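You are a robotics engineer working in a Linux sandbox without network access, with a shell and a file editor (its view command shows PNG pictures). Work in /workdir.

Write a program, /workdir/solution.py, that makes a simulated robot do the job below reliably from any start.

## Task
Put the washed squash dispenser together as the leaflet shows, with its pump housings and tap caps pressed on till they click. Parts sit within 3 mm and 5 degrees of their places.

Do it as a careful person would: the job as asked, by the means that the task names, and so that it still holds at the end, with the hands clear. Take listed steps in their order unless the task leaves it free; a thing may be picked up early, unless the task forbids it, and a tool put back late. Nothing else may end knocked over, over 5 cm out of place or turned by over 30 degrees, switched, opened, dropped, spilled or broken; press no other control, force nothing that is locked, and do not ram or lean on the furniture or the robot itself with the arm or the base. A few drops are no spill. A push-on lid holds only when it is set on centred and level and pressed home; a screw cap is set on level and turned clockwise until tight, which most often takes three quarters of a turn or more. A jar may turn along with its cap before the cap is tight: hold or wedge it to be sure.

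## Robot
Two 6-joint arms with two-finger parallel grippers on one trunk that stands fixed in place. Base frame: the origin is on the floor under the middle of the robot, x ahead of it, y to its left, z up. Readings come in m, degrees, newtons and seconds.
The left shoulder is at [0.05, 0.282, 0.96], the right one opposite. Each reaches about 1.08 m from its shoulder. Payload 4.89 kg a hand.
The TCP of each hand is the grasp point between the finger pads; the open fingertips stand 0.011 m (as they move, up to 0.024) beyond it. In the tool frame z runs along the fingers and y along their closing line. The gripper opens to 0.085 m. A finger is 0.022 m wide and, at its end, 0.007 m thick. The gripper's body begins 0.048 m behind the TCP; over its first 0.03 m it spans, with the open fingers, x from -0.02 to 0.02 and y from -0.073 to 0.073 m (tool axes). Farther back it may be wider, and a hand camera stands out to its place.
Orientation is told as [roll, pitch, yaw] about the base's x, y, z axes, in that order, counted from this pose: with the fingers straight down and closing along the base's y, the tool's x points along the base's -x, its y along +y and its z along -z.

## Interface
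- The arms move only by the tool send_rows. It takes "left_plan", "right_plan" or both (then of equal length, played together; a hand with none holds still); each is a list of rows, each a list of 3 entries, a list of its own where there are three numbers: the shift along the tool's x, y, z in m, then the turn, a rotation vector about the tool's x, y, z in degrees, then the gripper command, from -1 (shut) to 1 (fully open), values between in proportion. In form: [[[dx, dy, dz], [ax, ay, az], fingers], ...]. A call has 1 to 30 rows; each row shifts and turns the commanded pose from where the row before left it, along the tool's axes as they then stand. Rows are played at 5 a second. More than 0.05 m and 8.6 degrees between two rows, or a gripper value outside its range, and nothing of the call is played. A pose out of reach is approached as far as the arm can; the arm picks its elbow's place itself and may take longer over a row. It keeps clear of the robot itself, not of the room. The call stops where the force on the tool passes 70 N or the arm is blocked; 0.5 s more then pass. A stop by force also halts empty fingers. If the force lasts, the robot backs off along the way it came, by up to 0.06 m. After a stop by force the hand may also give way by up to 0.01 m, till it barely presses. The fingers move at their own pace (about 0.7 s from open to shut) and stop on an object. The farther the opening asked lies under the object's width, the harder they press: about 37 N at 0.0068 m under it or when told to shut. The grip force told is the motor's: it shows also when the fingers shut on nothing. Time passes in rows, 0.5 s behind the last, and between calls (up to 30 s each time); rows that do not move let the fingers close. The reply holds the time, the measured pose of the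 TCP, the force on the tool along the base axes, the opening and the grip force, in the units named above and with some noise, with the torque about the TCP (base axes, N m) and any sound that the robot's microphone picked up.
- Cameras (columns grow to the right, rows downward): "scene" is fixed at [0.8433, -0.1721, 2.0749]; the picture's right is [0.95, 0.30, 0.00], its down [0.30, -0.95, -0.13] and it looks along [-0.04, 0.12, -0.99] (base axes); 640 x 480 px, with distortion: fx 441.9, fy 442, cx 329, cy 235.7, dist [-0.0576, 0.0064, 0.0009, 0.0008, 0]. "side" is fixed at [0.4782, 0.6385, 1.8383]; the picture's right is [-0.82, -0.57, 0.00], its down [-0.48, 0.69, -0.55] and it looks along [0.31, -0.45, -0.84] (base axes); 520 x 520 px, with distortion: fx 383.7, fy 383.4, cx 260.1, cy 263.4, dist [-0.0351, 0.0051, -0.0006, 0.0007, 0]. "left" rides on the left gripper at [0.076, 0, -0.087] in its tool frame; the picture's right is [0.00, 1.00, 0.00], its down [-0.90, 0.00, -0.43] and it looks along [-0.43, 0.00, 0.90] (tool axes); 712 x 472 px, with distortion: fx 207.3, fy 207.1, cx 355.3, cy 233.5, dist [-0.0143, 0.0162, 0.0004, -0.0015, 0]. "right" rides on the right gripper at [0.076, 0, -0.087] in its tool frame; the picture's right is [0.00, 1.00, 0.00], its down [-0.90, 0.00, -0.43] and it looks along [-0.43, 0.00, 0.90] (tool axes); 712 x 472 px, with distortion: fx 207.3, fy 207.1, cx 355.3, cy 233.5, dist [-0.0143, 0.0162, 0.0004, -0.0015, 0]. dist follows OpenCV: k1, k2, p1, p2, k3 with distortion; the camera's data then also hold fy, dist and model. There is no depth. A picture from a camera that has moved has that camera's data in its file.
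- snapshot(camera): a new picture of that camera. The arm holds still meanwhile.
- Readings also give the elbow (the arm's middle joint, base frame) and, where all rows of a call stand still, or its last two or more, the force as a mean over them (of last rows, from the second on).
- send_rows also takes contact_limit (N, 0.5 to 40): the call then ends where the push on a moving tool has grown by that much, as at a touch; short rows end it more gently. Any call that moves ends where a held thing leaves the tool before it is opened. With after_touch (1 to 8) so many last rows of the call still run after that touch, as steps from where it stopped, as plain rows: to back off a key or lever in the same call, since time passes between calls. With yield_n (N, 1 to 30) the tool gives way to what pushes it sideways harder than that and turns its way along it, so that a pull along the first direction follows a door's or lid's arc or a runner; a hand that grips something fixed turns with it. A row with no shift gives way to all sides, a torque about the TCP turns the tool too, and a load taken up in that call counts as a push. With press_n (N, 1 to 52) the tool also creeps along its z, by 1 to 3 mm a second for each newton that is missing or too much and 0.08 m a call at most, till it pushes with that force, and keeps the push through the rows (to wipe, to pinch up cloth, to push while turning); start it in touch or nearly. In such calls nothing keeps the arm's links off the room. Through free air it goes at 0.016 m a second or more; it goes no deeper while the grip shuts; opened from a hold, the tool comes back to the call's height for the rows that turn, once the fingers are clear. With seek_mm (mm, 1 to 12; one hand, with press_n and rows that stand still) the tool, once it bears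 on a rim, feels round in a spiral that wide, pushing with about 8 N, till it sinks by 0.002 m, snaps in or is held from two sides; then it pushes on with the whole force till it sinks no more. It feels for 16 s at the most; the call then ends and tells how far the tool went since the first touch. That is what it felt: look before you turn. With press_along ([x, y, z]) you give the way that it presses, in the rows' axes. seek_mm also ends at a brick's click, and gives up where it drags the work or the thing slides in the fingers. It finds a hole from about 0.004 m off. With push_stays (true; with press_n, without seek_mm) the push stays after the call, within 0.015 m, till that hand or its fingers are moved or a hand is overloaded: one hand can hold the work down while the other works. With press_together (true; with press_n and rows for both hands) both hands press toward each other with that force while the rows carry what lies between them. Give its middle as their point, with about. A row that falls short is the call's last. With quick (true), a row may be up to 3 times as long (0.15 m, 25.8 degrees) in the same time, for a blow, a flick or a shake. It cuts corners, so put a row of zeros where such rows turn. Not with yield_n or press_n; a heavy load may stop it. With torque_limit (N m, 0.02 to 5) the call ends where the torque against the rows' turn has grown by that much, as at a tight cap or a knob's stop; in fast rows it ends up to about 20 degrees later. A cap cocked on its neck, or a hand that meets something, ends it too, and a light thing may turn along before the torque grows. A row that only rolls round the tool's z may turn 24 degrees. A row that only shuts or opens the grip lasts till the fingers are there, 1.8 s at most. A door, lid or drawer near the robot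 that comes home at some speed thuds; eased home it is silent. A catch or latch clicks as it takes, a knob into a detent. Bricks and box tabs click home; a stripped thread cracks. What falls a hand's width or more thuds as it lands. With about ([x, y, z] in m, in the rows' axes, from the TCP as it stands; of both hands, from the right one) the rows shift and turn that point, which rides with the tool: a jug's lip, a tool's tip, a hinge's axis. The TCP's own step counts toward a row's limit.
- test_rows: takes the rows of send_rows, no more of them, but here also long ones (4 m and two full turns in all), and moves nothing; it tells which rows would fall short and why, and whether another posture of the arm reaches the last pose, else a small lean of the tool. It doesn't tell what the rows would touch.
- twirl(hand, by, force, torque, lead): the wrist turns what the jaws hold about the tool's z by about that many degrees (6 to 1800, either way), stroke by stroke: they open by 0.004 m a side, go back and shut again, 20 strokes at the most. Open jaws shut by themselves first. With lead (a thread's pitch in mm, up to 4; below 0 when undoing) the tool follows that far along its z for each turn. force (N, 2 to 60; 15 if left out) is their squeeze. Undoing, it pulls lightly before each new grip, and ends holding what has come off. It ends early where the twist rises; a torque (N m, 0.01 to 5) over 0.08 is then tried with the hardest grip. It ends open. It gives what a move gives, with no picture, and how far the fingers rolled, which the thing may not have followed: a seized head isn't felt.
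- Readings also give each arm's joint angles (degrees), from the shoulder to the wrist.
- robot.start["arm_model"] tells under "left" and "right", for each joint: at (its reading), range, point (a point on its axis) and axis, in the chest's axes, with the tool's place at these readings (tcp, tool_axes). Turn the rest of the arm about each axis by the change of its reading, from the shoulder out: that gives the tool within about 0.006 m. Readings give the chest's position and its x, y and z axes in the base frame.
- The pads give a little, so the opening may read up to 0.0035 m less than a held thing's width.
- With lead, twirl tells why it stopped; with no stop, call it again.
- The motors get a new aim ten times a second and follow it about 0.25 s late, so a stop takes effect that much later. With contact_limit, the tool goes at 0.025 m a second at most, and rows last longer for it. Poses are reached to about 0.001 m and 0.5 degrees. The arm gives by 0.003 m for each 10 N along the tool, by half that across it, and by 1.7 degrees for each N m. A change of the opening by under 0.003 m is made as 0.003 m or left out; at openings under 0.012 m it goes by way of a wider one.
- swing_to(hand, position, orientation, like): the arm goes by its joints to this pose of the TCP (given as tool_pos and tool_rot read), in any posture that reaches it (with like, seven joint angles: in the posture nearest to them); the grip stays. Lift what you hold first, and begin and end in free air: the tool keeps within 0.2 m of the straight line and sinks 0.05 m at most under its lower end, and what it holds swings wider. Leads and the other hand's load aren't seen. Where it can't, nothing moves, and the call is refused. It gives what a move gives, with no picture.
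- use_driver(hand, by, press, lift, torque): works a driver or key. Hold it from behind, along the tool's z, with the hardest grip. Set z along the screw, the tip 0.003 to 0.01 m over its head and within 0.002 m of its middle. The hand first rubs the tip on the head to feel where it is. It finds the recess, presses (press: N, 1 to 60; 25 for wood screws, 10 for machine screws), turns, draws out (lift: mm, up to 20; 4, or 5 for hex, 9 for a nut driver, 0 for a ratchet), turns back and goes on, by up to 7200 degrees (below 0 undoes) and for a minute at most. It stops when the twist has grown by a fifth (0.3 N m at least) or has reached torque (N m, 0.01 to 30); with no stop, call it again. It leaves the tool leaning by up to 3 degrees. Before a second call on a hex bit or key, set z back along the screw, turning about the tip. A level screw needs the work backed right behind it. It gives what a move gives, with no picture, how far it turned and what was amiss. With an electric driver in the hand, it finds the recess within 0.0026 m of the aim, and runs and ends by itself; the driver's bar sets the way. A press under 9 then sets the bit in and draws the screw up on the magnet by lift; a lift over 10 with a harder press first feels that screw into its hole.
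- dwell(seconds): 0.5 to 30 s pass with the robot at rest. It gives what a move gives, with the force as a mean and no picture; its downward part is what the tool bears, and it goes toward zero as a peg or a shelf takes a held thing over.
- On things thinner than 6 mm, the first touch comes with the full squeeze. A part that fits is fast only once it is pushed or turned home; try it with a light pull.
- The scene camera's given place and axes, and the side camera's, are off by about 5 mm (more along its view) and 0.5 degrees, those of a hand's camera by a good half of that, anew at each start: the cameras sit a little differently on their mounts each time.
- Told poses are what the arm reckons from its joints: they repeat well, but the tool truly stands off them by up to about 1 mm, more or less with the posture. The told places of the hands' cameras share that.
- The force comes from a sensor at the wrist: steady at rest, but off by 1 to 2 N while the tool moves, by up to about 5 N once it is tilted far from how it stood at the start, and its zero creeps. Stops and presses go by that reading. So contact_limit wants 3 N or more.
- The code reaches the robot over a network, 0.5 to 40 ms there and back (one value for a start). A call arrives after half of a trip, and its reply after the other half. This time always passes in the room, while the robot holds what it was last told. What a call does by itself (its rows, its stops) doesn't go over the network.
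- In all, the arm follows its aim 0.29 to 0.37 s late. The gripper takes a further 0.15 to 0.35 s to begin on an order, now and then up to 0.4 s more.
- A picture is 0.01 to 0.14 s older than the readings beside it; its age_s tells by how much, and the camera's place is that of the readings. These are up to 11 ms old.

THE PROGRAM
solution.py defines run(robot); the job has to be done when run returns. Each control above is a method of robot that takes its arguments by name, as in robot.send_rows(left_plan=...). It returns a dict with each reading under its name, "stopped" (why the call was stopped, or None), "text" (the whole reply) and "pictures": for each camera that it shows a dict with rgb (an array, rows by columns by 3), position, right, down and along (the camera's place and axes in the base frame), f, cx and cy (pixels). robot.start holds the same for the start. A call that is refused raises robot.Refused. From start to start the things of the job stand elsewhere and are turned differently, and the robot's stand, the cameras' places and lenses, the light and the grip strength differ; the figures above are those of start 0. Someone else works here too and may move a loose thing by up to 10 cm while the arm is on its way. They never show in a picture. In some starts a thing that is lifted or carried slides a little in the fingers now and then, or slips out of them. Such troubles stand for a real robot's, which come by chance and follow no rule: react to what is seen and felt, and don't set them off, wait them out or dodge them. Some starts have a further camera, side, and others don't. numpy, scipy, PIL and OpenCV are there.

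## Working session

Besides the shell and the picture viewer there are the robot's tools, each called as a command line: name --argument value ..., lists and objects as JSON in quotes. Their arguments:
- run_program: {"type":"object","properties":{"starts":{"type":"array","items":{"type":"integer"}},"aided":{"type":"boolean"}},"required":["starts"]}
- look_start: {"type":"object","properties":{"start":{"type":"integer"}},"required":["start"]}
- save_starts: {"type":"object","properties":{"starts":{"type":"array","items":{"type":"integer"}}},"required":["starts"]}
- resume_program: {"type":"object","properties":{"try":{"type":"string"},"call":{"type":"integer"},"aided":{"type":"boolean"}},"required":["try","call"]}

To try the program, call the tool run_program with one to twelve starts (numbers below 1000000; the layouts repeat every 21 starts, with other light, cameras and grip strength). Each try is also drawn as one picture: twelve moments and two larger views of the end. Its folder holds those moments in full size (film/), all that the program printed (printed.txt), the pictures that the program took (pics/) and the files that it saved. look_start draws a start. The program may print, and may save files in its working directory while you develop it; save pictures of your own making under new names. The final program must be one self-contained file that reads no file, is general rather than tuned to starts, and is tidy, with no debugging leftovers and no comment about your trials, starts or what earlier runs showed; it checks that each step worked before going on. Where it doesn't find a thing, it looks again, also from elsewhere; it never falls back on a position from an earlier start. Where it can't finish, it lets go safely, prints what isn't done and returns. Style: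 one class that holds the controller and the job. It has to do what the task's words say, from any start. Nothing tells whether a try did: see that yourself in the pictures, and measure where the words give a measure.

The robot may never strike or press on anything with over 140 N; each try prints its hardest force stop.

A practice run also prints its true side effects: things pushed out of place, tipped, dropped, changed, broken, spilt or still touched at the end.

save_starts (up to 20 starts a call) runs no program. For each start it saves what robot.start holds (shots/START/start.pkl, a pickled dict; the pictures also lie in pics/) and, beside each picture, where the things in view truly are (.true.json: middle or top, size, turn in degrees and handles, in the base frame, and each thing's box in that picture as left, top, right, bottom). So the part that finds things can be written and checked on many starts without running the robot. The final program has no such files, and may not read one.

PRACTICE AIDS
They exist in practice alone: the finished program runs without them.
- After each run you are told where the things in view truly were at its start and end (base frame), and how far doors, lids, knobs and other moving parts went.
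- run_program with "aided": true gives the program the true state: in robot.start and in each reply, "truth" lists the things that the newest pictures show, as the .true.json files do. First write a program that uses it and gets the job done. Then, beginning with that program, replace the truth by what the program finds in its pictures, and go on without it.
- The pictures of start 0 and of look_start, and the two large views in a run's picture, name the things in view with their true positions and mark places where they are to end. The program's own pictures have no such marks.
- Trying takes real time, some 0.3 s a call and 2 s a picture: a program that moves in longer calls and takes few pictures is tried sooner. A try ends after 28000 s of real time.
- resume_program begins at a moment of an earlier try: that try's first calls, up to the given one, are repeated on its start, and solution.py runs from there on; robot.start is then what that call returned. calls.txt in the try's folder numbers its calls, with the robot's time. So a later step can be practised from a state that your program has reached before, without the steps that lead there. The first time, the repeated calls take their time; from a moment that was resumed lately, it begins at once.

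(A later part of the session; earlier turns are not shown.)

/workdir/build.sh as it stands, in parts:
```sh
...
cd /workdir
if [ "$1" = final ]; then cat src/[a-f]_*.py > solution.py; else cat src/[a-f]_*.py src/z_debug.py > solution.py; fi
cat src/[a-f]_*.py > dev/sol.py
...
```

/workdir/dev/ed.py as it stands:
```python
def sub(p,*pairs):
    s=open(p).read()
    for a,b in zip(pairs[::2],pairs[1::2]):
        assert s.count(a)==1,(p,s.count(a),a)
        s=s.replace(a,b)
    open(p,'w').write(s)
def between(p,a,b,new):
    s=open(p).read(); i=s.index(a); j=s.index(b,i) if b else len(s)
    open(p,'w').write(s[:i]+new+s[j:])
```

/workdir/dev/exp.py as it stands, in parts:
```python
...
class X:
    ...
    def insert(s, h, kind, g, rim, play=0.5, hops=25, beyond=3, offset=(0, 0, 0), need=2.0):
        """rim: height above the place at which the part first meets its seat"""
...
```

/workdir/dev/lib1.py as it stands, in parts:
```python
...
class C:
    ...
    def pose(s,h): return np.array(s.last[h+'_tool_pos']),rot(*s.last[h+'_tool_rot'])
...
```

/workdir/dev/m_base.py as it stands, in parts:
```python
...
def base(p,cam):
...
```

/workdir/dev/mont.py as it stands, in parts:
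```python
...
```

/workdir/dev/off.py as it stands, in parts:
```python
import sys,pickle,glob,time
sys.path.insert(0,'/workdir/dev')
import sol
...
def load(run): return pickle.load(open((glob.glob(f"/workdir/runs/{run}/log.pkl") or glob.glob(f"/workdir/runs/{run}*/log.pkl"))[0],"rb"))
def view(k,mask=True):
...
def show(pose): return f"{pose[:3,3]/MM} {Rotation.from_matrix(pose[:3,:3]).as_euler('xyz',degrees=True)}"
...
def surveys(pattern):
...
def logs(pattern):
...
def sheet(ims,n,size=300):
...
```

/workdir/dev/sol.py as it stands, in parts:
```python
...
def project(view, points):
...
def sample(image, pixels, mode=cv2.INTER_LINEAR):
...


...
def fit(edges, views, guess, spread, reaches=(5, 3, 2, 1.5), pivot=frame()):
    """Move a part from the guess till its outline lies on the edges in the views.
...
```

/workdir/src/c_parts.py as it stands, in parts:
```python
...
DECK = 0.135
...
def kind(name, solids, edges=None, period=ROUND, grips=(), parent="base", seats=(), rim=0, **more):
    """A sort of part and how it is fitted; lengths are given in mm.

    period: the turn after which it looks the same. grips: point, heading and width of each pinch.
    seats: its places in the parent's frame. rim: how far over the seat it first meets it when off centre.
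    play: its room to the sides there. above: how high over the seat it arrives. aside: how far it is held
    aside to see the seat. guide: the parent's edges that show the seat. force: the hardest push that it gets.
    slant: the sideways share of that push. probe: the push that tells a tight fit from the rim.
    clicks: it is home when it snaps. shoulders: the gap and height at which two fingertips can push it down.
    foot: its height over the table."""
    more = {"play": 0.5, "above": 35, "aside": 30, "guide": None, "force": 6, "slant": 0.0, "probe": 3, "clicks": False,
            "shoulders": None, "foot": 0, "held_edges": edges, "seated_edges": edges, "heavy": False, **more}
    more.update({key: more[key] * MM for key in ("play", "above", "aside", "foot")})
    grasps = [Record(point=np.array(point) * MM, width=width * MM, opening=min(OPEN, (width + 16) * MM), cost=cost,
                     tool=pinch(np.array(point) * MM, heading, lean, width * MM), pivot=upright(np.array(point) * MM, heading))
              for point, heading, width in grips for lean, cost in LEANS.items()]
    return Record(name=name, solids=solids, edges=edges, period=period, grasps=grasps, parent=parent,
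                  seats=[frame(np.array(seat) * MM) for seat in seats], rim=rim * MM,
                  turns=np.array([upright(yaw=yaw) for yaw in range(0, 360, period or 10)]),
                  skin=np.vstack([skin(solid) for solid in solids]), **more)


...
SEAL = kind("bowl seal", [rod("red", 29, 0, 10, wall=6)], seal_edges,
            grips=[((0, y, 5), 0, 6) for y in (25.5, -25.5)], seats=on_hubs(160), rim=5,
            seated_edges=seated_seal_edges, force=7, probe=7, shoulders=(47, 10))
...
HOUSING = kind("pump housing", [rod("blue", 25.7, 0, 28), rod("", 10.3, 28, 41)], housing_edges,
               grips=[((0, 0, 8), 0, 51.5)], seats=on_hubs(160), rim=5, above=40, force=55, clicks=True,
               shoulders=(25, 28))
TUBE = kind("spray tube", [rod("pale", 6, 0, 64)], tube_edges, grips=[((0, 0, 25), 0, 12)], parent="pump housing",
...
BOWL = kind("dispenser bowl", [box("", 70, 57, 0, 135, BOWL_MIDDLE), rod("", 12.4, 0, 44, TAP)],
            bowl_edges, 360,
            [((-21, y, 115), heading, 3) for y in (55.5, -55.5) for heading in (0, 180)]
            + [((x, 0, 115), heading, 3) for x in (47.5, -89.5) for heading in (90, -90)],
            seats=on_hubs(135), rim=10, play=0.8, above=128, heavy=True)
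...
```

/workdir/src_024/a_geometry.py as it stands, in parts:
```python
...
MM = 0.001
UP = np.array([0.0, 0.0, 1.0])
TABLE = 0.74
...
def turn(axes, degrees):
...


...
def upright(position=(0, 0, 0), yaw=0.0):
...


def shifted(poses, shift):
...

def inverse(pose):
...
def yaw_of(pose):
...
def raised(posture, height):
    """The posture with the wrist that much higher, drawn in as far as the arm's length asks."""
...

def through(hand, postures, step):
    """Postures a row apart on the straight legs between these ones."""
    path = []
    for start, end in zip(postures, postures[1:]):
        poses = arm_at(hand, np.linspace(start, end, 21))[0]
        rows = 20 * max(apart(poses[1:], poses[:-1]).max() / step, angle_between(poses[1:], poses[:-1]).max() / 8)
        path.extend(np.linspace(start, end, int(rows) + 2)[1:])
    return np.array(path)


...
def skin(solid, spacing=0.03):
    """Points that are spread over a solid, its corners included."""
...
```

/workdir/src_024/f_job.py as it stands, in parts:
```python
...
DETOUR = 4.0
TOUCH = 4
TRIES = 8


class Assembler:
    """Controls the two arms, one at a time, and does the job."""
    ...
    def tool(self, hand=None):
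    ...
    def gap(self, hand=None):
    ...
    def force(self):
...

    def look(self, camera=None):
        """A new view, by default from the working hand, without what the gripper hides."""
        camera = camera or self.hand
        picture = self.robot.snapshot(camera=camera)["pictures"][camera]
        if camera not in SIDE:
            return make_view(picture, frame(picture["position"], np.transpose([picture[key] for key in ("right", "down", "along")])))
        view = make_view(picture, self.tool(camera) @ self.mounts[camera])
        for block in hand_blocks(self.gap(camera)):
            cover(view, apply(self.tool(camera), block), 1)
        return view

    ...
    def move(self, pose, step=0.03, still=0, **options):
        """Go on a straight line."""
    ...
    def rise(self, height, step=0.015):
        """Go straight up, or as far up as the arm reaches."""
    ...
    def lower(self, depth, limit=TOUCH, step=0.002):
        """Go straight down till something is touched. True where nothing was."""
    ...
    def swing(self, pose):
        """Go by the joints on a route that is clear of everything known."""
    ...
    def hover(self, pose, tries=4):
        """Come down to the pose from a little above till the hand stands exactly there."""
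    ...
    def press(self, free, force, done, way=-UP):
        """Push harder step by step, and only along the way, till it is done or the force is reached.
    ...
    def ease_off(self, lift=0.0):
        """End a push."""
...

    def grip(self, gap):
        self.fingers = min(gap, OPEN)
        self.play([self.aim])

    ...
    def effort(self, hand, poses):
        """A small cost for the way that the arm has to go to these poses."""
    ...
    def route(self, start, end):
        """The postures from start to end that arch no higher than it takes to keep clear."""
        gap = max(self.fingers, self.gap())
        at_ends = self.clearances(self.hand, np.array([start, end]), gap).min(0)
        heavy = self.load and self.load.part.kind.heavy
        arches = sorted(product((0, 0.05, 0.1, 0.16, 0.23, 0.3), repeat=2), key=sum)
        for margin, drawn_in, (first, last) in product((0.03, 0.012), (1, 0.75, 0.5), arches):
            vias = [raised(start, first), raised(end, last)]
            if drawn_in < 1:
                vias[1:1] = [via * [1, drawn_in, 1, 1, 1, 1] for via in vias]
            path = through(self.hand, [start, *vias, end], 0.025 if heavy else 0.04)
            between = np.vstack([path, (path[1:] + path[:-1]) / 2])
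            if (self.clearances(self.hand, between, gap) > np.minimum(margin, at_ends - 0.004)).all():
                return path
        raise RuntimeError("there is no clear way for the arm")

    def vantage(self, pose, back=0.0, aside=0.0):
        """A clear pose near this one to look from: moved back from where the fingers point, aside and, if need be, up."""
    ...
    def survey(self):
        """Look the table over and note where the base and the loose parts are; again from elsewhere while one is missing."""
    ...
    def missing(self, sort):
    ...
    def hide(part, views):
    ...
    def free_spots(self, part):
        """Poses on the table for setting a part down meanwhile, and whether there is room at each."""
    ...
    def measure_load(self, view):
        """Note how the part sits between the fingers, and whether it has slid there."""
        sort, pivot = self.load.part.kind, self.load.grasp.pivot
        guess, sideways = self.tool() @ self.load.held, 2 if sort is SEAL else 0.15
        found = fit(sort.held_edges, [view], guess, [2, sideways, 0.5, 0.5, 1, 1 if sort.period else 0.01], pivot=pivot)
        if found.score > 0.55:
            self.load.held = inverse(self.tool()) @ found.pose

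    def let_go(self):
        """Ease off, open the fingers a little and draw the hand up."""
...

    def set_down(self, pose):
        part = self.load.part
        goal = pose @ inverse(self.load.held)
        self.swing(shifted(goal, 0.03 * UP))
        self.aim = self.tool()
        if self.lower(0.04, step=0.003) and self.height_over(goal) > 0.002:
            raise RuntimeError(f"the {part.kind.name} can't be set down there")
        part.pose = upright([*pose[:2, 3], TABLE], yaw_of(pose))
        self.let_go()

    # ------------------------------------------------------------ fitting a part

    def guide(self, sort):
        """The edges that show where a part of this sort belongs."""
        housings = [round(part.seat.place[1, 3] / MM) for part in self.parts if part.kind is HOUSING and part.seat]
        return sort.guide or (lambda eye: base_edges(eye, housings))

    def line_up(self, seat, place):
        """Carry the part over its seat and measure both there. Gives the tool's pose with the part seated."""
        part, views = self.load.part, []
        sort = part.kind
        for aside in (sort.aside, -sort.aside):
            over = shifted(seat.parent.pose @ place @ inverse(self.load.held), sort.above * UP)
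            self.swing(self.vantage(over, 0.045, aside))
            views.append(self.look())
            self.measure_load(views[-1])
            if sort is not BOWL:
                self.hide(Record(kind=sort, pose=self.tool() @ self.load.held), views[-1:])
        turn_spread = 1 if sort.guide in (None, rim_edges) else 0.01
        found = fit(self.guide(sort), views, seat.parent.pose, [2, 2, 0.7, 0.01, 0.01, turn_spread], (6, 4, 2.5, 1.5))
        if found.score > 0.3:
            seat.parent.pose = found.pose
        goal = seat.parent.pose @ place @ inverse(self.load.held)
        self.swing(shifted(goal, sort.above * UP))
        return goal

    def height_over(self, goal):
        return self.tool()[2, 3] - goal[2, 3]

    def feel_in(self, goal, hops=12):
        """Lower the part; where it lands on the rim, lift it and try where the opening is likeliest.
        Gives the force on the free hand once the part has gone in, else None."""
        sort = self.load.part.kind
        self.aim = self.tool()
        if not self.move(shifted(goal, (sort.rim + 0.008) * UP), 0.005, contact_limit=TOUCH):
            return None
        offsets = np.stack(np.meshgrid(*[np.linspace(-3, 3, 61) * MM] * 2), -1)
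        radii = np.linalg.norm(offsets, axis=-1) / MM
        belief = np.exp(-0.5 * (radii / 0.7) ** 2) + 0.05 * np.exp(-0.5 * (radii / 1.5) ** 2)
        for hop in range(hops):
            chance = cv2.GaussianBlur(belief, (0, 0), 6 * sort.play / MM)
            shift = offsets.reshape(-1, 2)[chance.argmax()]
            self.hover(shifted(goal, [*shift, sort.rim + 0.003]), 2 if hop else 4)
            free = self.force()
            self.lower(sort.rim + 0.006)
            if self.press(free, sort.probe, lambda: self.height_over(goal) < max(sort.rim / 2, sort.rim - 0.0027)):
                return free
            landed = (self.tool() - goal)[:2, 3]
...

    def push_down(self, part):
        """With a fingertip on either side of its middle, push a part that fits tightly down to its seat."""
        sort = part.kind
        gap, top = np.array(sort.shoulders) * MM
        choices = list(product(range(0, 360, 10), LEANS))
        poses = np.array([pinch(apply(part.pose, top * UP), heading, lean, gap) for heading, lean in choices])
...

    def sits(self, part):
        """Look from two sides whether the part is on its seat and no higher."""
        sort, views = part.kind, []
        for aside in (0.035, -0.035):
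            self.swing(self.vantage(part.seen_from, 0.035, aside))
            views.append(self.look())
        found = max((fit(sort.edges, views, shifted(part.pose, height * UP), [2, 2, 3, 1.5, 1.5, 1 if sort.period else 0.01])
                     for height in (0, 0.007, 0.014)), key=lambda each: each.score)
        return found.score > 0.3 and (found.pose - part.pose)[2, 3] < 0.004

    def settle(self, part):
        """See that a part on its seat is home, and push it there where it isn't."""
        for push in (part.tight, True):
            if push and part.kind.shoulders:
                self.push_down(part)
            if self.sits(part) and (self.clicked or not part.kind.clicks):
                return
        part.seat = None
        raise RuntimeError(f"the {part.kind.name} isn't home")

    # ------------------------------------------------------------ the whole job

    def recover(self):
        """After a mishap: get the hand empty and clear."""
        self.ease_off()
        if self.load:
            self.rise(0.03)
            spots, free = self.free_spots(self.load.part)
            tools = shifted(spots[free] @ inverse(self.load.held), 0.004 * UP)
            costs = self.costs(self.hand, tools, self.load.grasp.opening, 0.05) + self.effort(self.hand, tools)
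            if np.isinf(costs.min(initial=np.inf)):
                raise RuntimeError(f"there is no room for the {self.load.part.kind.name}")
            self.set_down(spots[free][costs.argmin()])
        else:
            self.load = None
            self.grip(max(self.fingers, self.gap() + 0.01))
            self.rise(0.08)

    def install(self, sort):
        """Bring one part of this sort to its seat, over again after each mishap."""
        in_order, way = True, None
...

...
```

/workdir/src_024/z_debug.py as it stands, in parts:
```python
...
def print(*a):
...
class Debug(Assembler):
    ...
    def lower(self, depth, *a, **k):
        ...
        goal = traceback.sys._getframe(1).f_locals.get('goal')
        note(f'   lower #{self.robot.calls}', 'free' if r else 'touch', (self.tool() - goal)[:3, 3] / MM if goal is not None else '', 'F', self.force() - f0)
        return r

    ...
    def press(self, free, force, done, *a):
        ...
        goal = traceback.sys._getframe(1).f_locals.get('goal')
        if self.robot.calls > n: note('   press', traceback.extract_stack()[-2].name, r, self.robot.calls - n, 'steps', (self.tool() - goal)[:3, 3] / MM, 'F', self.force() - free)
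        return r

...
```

```bash
cd /workdir && cat > /tmp/e.py <<'E'
import sys; sys.path.insert(0,'/workdir/dev')
from ed import *
sub('src/a_geometry.py',
'''def through(hand, postures, step):''','''def routes(start, end):
    """Postures to pass from start to end: arched more and more, then also drawn in or with the pan on its own."""
    arches = sorted(product((0, 0.05, 0.1, 0.16, 0.23, 0.3), repeat=2), key=sum)
    ends = [(raised(start, first), raised(end, last)) for first, last in arches]
    yield from ends
    for scale, (a, b) in product(([1, 0.75, 1, 1, 1, 1], [1, 0.5, 1, 1, 1, 1]), ends):
        yield a, a * scale, b * scale, b
    for a, b in ends:
        yield a, np.r_[a[0], b[1:]], b
        yield a, np.r_[b[0], a[1:]], b


def through(hand, postures, step):''')
sub('src/c_parts.py',
'''above=40, force=55, clicks=True,
               shoulders=(25, 28))''','''above=40, force=55, probe=20,
               clicks=True, shoulders=(25, 28))''',
'''    return Record(name=name, solids=solids, edges=edges, period=period, grasps=grasps, parent=parent,
''','''    points = np.vstack([skin(solid) for solid in solids])
    return Record(name=name, solids=solids, edges=edges, period=period, grasps=grasps, parent=parent,
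''',
'''skin=np.vstack([skin(solid) for solid in solids]), **more)''','''skin=points, size=np.hypot(*points[:, :2].T).max(), **more)''')
p='src/f_job.py'
sub(p,
'''TRIES = 8
''','''TRIES = 8
# A sample of how far a seat may lie from where it was seen: along x, along y and, at the part's end, by a turn.
LIKELY_ERRORS = np.random.default_rng(0).normal(size=(2000, 3)) * np.resize([0.7, 0.7, 0.7, 1.5], 2000)[:, None] * MM
''',
'''    def look(self, camera=None):''','''    def load_pose(self):
        return self.tool() @ self.load.held

    def tool_for(self, poses):
        """Where the tool is when the load is at these poses."""
        return poses @ inverse(self.load.held)

    def height_over(self, pose):
        """How far the load, or else the empty hand, is over the pose."""
        return ((self.load_pose() if self.load else self.tool()) - pose)[2, 3]

    def look(self, camera=None):''',
'''        arches = sorted(product((0, 0.05, 0.1, 0.16, 0.23, 0.3), repeat=2), key=sum)
        for margin, drawn_in, (first, last) in product((0.03, 0.012), (1, 0.75, 0.5), arches):
            vias = [raised(start, first), raised(end, last)]
            if drawn_in < 1:
                vias[1:1] = [via * [1, drawn_in, 1, 1, 1, 1] for via in vias]
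''','''        for margin, vias in product((0.03, 0.012, 0.004), routes(start, end)):
''',
'''        guess, sideways = self.tool() @ self.load.held, 2 if sort is SEAL else 0.15
        found = fit(sort.held_edges, [view], guess, [2, sideways, 0.5, 0.5, 1, 1 if sort.period else 0.01], pivot=pivot)
        if found.score > 0.55:
''','''        spread = [2, 2 if sort is SEAL else 0.15, 0.5, 0.5, 1, 1 if sort.period else 0.01]
        found = fit(sort.held_edges, [view], self.load_pose(), spread, pivot=pivot)
        if found.score > 0.7:
''')
between(p,'    def set_down(self, pose):','    # ------------------------------------------------------------ fitting a part','''    def set_down(self, pose):
        part = self.load.part
        self.swing(self.tool_for(shifted(pose, 0.03 * UP)))
        self.aim = self.tool()
        self.lower(0.04, step=0.003)
        if self.height_over(pose) > 0.009:
            raise RuntimeError(f"the {part.kind.name} can't be set down there")
        part.pose = shifted(pose, (TABLE - self.base.pose[2, 3]) * UP)
        self.let_go()

    def put_aside(self):
        """Set the load down where there is room, or else where it came from."""
        spots, free = self.free_spots(self.load.part)
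        poses = np.concatenate([[self.load.part.pose], spots[free]])
        tools = self.tool_for(shifted(poses, 0.004 * UP))
        costs = self.costs(self.hand, tools, self.load.grasp.opening, 0.05) + self.effort(self.hand, tools)
        costs[0] = 3 * DETOUR
        self.set_down(poses[costs.argmin()])

''')
between(p,'    def line_up(self, seat, place):','    def push_down(self, part):','''    def line_up(self, seat, place):
        """Carry the part over its seat and measure both there. Gives the part's pose when it is seated."""
        sort, views = self.load.part.kind, []
        for aside in (sort.aside, -sort.aside):
            self.swing(self.vantage(self.tool_for(shifted(seat.parent.pose @ place, sort.above * UP)), 0.045, aside))
            views.append(self.look())
            self.measure_load(views[-1])
            if sort is not BOWL:
                self.hide(Record(kind=sort, pose=self.load_pose()), views[-1:])
        turn_spread = 1 if sort.guide in (None, rim_edges) else 0.01
        found = fit(self.guide(sort), views, seat.parent.pose, [2, 2, 0.7, 0.01, 0.01, turn_spread], (6, 4, 2.5, 1.5))
        if found.score > 0.3:
            seat.parent.pose = found.pose
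        self.swing(self.tool_for(shifted(seat.parent.pose @ place, sort.above * UP)))
        return seat.parent.pose @ place

    def feel_in(self, goal, hops=12):
        """Lower the part; where it lands on the rim, lift it and try where the opening is likeliest.
        Gives the force on the free hand once the part has gone in, else None."""
        def goes_in(shifts):
            return np.exp(-0.5 * (np.linalg.norm(shifts[..., None, :] - errors, axis=-1) / sort.play) ** 4)

        sort = self.load.part.kind
        errors = LIKELY_ERRORS * [1, 1, sort.period == 180]
        belief, shift, height = np.ones(len(errors)), np.zeros(3), sort.rim + 0.009
        self.aim = self.tool()
        if not self.move(self.tool_for(shifted(goal, (height + 0.005) * UP)), 0.005, contact_limit=TOUCH):
            return None
        for hop in range(hops):
            self.hover(self.tool_for(goal @ upright([*shift[:2], height], np.degrees(shift[2] / sort.size))), 2 if hop else 4)
            free = self.force()
            self.lower(height + 0.003)
            if self.press(free, sort.probe, lambda: self.clicked or self.height_over(goal) < max(sort.rim / 2, sort.rim - 0.0027)):
                return free
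            landed = inverse(goal) @ self.load_pose()
            if landed[2, 3] > sort.rim + 0.002:
                self.load.held = inverse(self.tool()) @ shifted(self.load_pose(), (sort.rim - landed[2, 3]) * UP)
            belief *= (1 - 0.7 * goes_in(shift)) * (1 - 0.7 * goes_in(np.r_[landed[:2, 3], shift[2]]))
            shift, height = errors[(goes_in(errors[:500]) @ belief).argmax()], sort.rim + 0.003
            self.ease_off(0.004)
        return None

    def press_home(self, goal, free):
        """Push the held part down till it is there or has clicked. True where it is home."""
        sort, back = self.load.part.kind, self.base.pose[:3, 0]
        depth = -4.5 * MM if sort.clicks else 1.2 * MM
        self.press(free, sort.force, lambda: self.height_over(goal) < depth or sort.clicks and self.clicked, sort.slant * back - UP)
        return self.clicked if sort.clicks else self.height_over(goal) < (6.5 if sort.rim > 0.012 else 2.5) * MM

    def fit_in(self, way):
        part, seat, sort = way.part, way.seat, way.part.kind
        place = upright(seat.place[:3, 3], yaw_of(inverse(seat.parent.pose) @ way.end))
        self.clicked = False
        for _ in range(2):
            goal = self.line_up(seat, place)
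            free = self.feel_in(goal)
            if free is not None:
                home = self.press_home(goal, free)
                if home or sort.shoulders:
                    break
            self.ease_off()
            self.rise(sort.above - self.height_over(goal))
        else:
            raise RuntimeError(f"the {sort.name} doesn't go in")
        if sort is SEAL:
            place[2, 3] = DECK
        part.tight = sort is SEAL or not home or not sort.clicks and (self.force() - free)[2] > 8
        part.pose, part.seat, part.seen_from = seat.parent.pose @ place, seat, self.tool_for(shifted(goal, 0.055 * UP))
        self.let_go()

''')
between(p,'    def sits(self, part):','    def install(self, sort):','''    def sits(self, part):
        """Look from two sides whether the part is on its seat and no higher."""
        def high(found):
            return (found.pose - part.pose)[2, 3] > 0.0045

        sort, views = part.kind, []
        for aside in (0.035, -0.035):
            self.swing(self.vantage(part.seen_from, 0.035, aside))
            views.append(self.look())
        spread = [2, 2, 3, 1.5, 1.5, 1 if sort.period else 0.01]
        best = max((fit(sort.seated_edges, views, shifted(part.pose, height * UP), spread) for height in (0, 0.007, 0.014)),
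                   key=lambda found: found.score - 0.12 * high(found))
        return best.score > 0.3 and not high(best)

    def settle(self, part):
        """See that a part on its seat is home, and push it there where it isn't. False where it has come off."""
        for push in (part.tight, True):
            if push and part.kind.shoulders:
                self.push_down(part)
            if self.sits(part) and (self.clicked or not part.kind.clicks):
                return True
        self.parts.remove(part)
        self.survey()
        if self.missing(part.kind):
            print(f"a {part.kind.name} may not be fully home")
            self.parts.append(part)
        return part in self.parts

    # ------------------------------------------------------------ the whole job

    def recover(self):
        """After a mishap: get the hand empty and clear."""
        self.ease_off()
        if self.load:
            self.rise(0.03)
            self.put_aside()
        else:
            self.grip(max(self.fingers, self.gap() + 0.01))
            self.rise(0.08)

''')
E
python3 /tmp/e.py && ./build.sh && sed -n '/def install/,$p' src/f_job.py
```

```text
    def install(self, sort):
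        """Bring one part of this sort to its seat, over again after each mishap."""
        in_order, way = True, None
        for _ in range(TRIES):
            try:
                if not in_order:
                    self.recover()
                    self.survey()
                    in_order = True
                if not (way and way.part.seat):
                    way = self.approach(sort)
                    self.take(way)
                    if not way.seat:
                        self.set_down(way.end)
                        continue
                    self.fit_in(way)
                self.use(way.hand)
                return self.settle(way.part)
            except RuntimeError as mishap:
                print(f"trying again: {mishap}")
                in_order = False
        raise RuntimeError(f"the {sort.name} couldn't be fitted")

    def left_to_do(self):
        return LEAFLET_ORDER[sum(part.seat is not None for part in self.parts):]

    def assemble(self):
        for sort in self.left_to_do():
            self.install(sort)

    def run(self):
        try:
            self.use("right")
            self.park()
            self.find_base()
            self.survey()
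            self.assemble()
        except (RuntimeError, self.robot.Refused) as trouble:
            print(f"stopped: {trouble}; not done: {', '.join(sort.name for sort in self.left_to_do())}")
            with suppress(RuntimeError, self.robot.Refused):
                self.recover()
        with suppress(RuntimeError, self.robot.Refused):
            self.park()


def run(robot):
    Assembler(robot).run()
```

```bash
cd /workdir && cat > /tmp/e.py <<'E'
import sys; sys.path.insert(0,'/workdir/dev')
from ed import *
p='src/f_job.py'
sub(p,'''        self.parts.remove(part)
        self.survey()
        if self.missing(part.kind):
            print(f"a {part.kind.name} may not be fully home")
            self.parts.append(part)
        return part in self.parts
''','''        seat, part.seat = part.seat, None
        self.survey()
        if self.missing(part.kind):
            print(f"a {part.kind.name} may not be fully home")
            part.seat = seat
            self.parts.append(part)
        return part.seat is not None
''','''                return self.settle(way.part)
''','''                if self.settle(way.part):
                    return
''')
sub('src/z_debug.py',
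"""(self.tool() - goal)[:3, 3] / MM if goal is not None else ''""","""self.off(goal)""",
"""'steps', (self.tool() - goal)[:3, 3] / MM,""","""'steps', self.off(goal),""",
"""    def grip(self, gap):""","""    def off(self, goal):
        return '' if goal is None else ((self.load_pose() if self.load else self.tool()) - goal)[:3, 3] / MM

    def grip(self, gap):""")
E
python3 /tmp/e.py && ./build.sh && cat > /tmp/a.py <<'E'
import sys; sys.path.insert(0,'/workdir/dev')
from off import *
ims=[]
for run,P in (('024_start15',(.771,-.311,.746)),('024_start10',(.673,-.403,.751))):
    log=load(run); c=[]
    for i,k in enumerate(log):
        t=[t for t in k['truth'] or [] if t['name']=='spray tube' and t['tilt']>30]
        if t and 'view_over' in k['tag']: c.append((np.linalg.norm(k['tool'][:3,3]-P),i,t[0]))
    print(run,[(round(d,2),i) for d,i,t in sorted(c,key=lambda x:x[0])[:12]],c[0])
    for d,i,t in [x for x in c if x[0]<0.40][:6]:
        v=view(log[i]); u=project(v,np.array(P)).astype(int); x0,y0=np.maximum(u-50,0)
        ims.append((255*(cv2.resize(v.rgb[y0:y0+100,x0:x0+100,::-1],None,fx=3,fy=3,interpolation=cv2.INTER_CUBIC)/255.)**0.8).astype(np.uint8))
sheet(ims,6,250)
E
python3 /tmp/a.py
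```

```text
024_start15 [(np.float64(0.28), 208), (np.float64(0.28), 158), (np.float64(0.28), 108), (np.float64(0.28), 76), (np.float64(0.28), 126), (np.float64(0.28), 225), (np.float64(0.28), 176), (np.float64(0.3), 211), (np.float64(0.3), 111), (np.float64(0.3), 161), (np.float64(0.3), 89), (np.float64(0.3), 189)] (np.float64(0.2818679478053508), 76, {'name': 'spray tube', 'centre': [0.771, -0.311, 0.746], 'size': [0.012, 0.012, 0.064], 'yaw': -46.0, 'tilt': 90, 'foot_top_z': [0.738, 0.754]})
024_start10 [(np.float64(0.27), 144), (np.float64(0.27), 119), (np.float64(0.27), 169), (np.float64(0.27), 219), (np.float64(0.27), 194), (np.float64(0.27), 101), (np.float64(0.28), 209), (np.float64(0.28), 134), (np.float64(0.28), 234), (np.float64(0.28), 102), (np.float64(0.28), 184), (np.float64(0.28), 159)] (np.float64(0.3055848981870669), 86, {'name': 'spray tube', 'centre': [0.673, -0.403, 0.751], 'size': [0.012, 0.012, 0.064], 'yaw': -72.0, 'tilt': 90, 'foot_top_z': [0.744, 0.758]})
```

View /tmp/m.png

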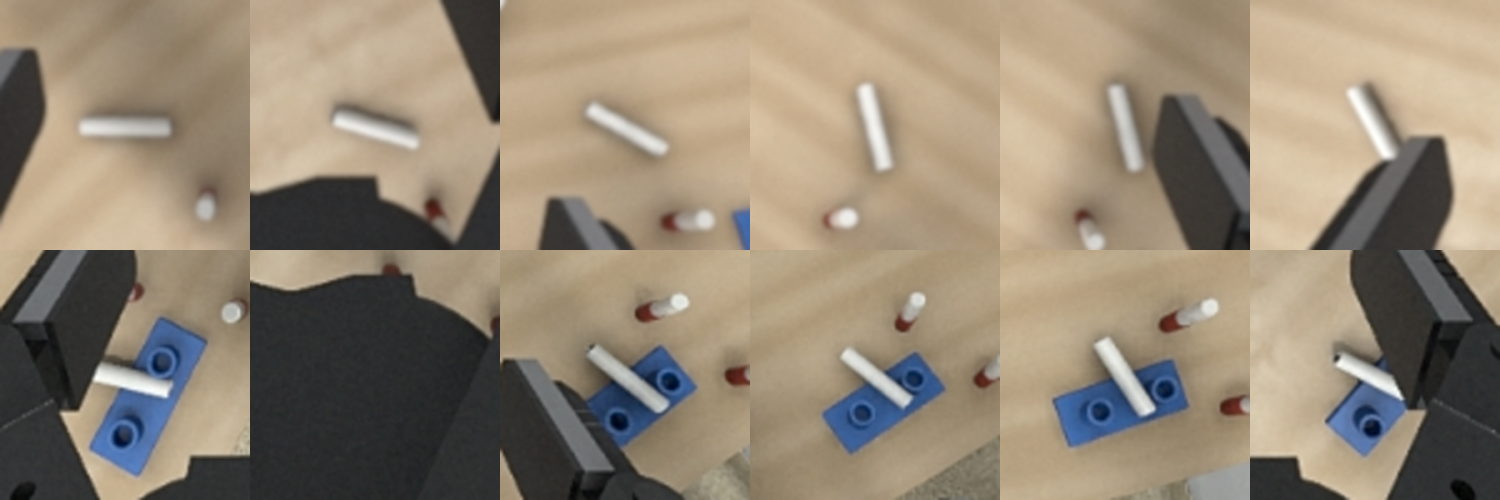

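```bash
cd /workdir && grep -n -E "find (pump bush|tap piston)|PRINT" runs/024_start17/notes.txt | cut -c1-120; grep -l "938,-244\|813,23" runs/024*/notes.txt; cat > /tmp/a.py <<'E'
import sys; sys.path.insert(0,'/workdir/dev')
from off import *
ims=[]
def crops(run,idx,P,n=6):
    log=load(run); vs=[view(log[i]) for i in idx]
    vs=[v for v in vs if sample(v.free,project(v,np.array([P])),cv2.INTER_NEAREST)[0]]
    vs.sort(key=lambda v:np.linalg.norm(v.pose[:3,3]-P))
    for v in (vs+[vs[-1]]*n)[:n]:
        u=project(v,np.array(P)).astype(int); x0,y0=np.maximum(u-20,0)
        ims.append(cv2.resize(v.rgb[y0:y0+40,x0:x0+40,::-1],None,fx=6,fy=6,interpolation=cv2.INTER_CUBIC))
for r,log,g in surveys('024_start17'): print(g)
G=[g for r,log,g in surveys('024_start17')]
crops('024_start17',G[0],(.602,-.029,.747),3);crops('024_start17',G[0],(.605,.099,.747),3)
crops('024_start17',G[1],(.602,-.029,.747),3);crops('024_start17',G[1],(1.09,.185,.747),3)
G=[g for r,log,g in surveys('024_start11')]
crops('024_start11',G[1],(.938,-.244,.747),3);crops('024_start11',G[1],(.813,.236,.747),3)
sheet(ims,6,240)
E
python3 /tmp/a.py
```

```text
14:   find tap piston 0.16@879,-406,-0 0.13@759,-205,-0
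15:   find pump bush 0.64@605,99,-0 0.45@604,-33,-0
20:PRINT trying again: something is in the way to the drip pan
31:   find tap piston 0.14@879,-404,-0 0.01@871,-388,-0
32:   find pump bush 0.20@602,-29,-0 0.15@1090,185,-0
33:   find tap piston 0.11@759,-205,-0
119:PRINT trying again: no hand gets the pump bush to its place
127:   find tap piston 0.23@879,-404,-0 0.16@759,-204,-0
128:   find pump bush 0.39@605,99,-0
runs/024_start11/notes.txt
[0, 1, 2, 3, 4, 5, 6, 7]
[9, 10, 11, 12, 13, 14, 15, 16]
[17, 18, 19, 20, 21, 22, 23, 24]
[55, 56, 57, 58, 59, 60, 61, 62]
```

View /tmp/m.png

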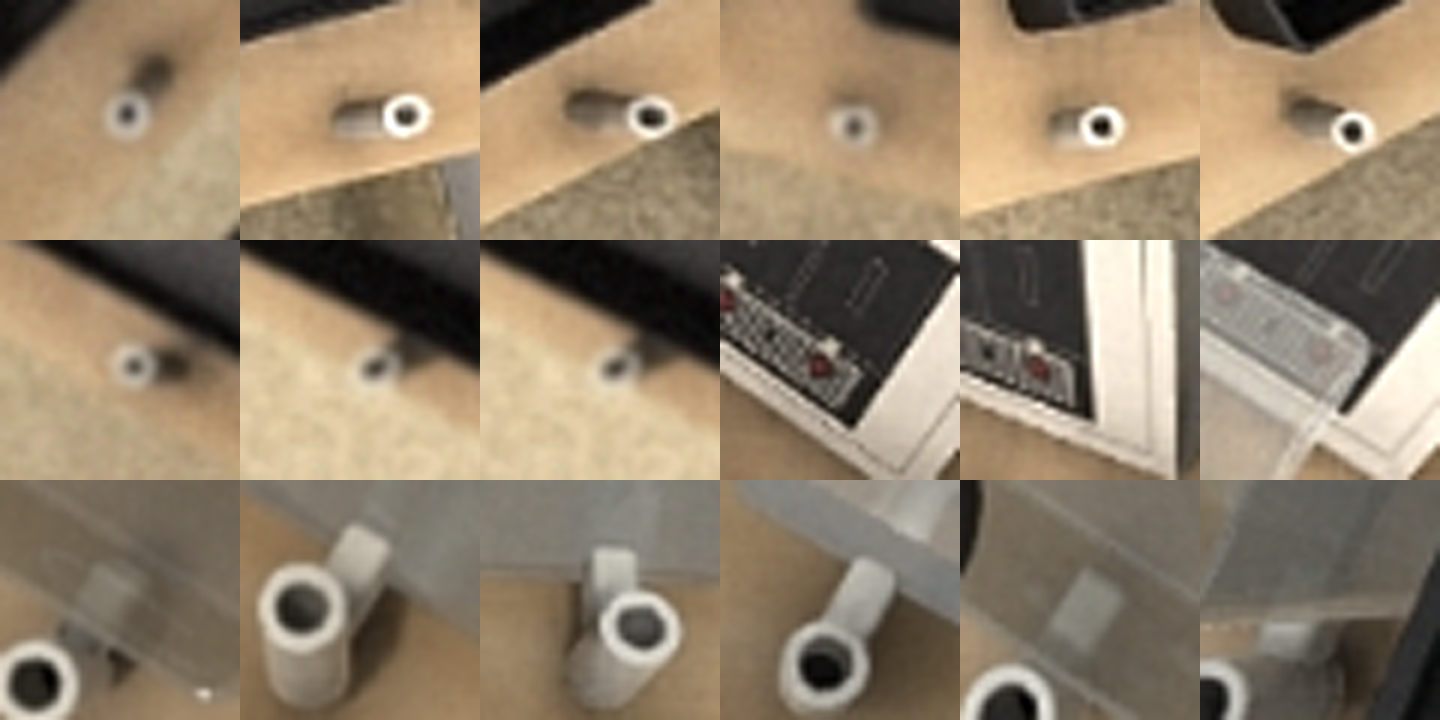

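```bash
cd /workdir && for f in runs/0{18,19,2?}*/notes.txt; do grep -n -B4 -E "slipped" $f | grep -E "slipped|TEXT|grip|look" | sed "s|^|$(echo $f | cut -d/ -f2) |" | cut -c1-200; done | head -60; sed -n 450,458p runs/024_start15/calls.txt | cut -c1-150;  sed -n 532,540p runs/024_start10/calls.txt | cut -c1-150
```

```text
018_start3 247-   grip 52.1 42.7N
018_start3 248-   look 77 truth-est [-22. 419. -49.] tilt 0 yaw 0
018_start3 250-   TEXT #486 ['stopped in row 4 (right hand): the held thing left the tool; the commanded pose is now the measured one']
018_start3 251:PRINT trying again: the pump housing slipped out of the fingers
018_start3 432-   grip 2.7 38.4N
018_start3 433-   look 135 truth-est [-2.  1.  1.] tilt 1 yaw -0
018_start3 435-   TEXT #956 ['heard: thud', 'stopped in row 9 (left hand): the held thing left the tool; the commanded pose is now the measured one']
018_start3 436:PRINT trying again: the dispenser bowl slipped out of the fingers
024_start10 79-   grip 5.7 36.2N
024_start10 80-   look 27 truth-est [-4. -5.  0.] tilt 0 yaw 0
024_start10 82-   TEXT #159 ['stopped in row 6 (left hand): the held thing left the tool; the commanded pose is now the measured one']
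024_start10 83:PRINT trying again: the bowl seal slipped out of the fingers
024_start10 251-   grip 12.2 37.9N
024_start10 252-   look 85 truth-est [-0. -0. -1.] tilt 0 yaw 0
024_start10 254-   TEXT #538 ['stopped in row 5 (right hand): the held thing left the tool; the commanded pose is now the measured one']
024_start10 255:PRINT trying again: the spray tube slipped out of the fingers
024_start15 212-   grip 11.6 43.9N
024_start15 213-   look 75 truth-est [-0. -0. -0.] tilt 0 yaw 0
024_start15 215-   TEXT #457 ['heard: thud', 'stopped in row 8 (right hand): the held thing left the tool; the commanded pose is now the measured one']
024_start15 216:PRINT trying again: the spray tube slipped out of the fingers
024_start9 456-   grip 60.0 39.4N
024_start9 457-   look 145 truth-est [-0.  0.  0.] tilt 0 yaw -0
024_start9 459-   TEXT #1016 ['heard: thud', 'stopped in row 10 (left hand): the held thing left the tool; the commanded pose is now the measured one']
024_start9 460:PRINT trying again: the bowl lid slipped out of the fingers
450 740.7 s send_rows
451 740.7 s snapshot
452 742.7 s send_rows
453 745.0 s send_rows
454 746.4 s send_rows
455 748.3 s send_rows
456 748.3 s snapshot
457 750.5 s send_rows
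458 751.6 s send_rows
532 855.1 s snapshot
533 857.1 s send_rows
534 859.4 s send_rows
535 860.9 s send_rows
536 862.8 s send_rows
537 862.8 s snapshot
538 864.5 s send_rows
539 865.5 s send_rows
540 866.8 s send_rows
```

```bash
cd /workdir && cat > /tmp/a.py <<'E'
import sys; sys.path.insert(0,'/workdir/dev')
from off import *
from collections import defaultdict
R=defaultdict(list)
for run,log in list(logs('018*'))+list(logs('024*')):
    k=log[8]
    for n,p,s in k['parts']: R[n].append((inverse(k['base'])@p)[:2,3]/MM)
for n,r in R.items(): print(n,len(r),np.min(r,0),np.max(r,0))
log=load('024_start10'); k=log[90]; print([ (n,show(p)) for n,p,s in log[8]['parts'] if n in('rack','spray tube')])
import json
print({t['name'] for f in glob.glob('shots/10/pics/*.true.json') for t in (lambda d:d if isinstance(d,list) else d.get('things',d))(json.load(open(f)))})
E
python3 /tmp/a.py
```

```text
dispenser bowl 35 [ -53.1 -257.7] [138.1 276.1]
bowl lid 36 [ -82.7 -521.9] [150.1 477. ]
drip pan 18 [-263.9  -39.3] [-223.2   44.8]
drip grid 18 [-275.8  249.3] [-242.7  466. ]
pump housing 36 [-266.8 -514.8] [-67.2 465.2]
spray tube 36 [-271.2 -474. ] [-202.1 -307.2]
rack 18 [-268. -444.] [-208. -332.]
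bowl seal 36 [-238.9  278.7] [143.5 548.5]
tap cap 36 [-300.5 -563.8] [-73.1 456.8]
impeller 36 [-273.9 -547.9] [ 137.6 -138.5]
tap piston 35 [-302.5 -558.3] [182.4 -35.2]
pump bush 36 [-304.2 -569.2] [-36.3 100.2]
[('spray tube', '[ 656.7 -424.   744.4] [-0. -0. -0.]'), ('spray tube', '[ 653.6 -374.2  744.3] [-0.  0. -0.]'), ('rack', '[ 656.4 -395.7  739.9] [ 0.  0. -0.]')]
{'impeller', 'dispenser bowl', 'pump bush', 'drip pan', 'spray tube', 'tap piston', 'bowl seal', 'drip grid', 'bowl lid'}
```

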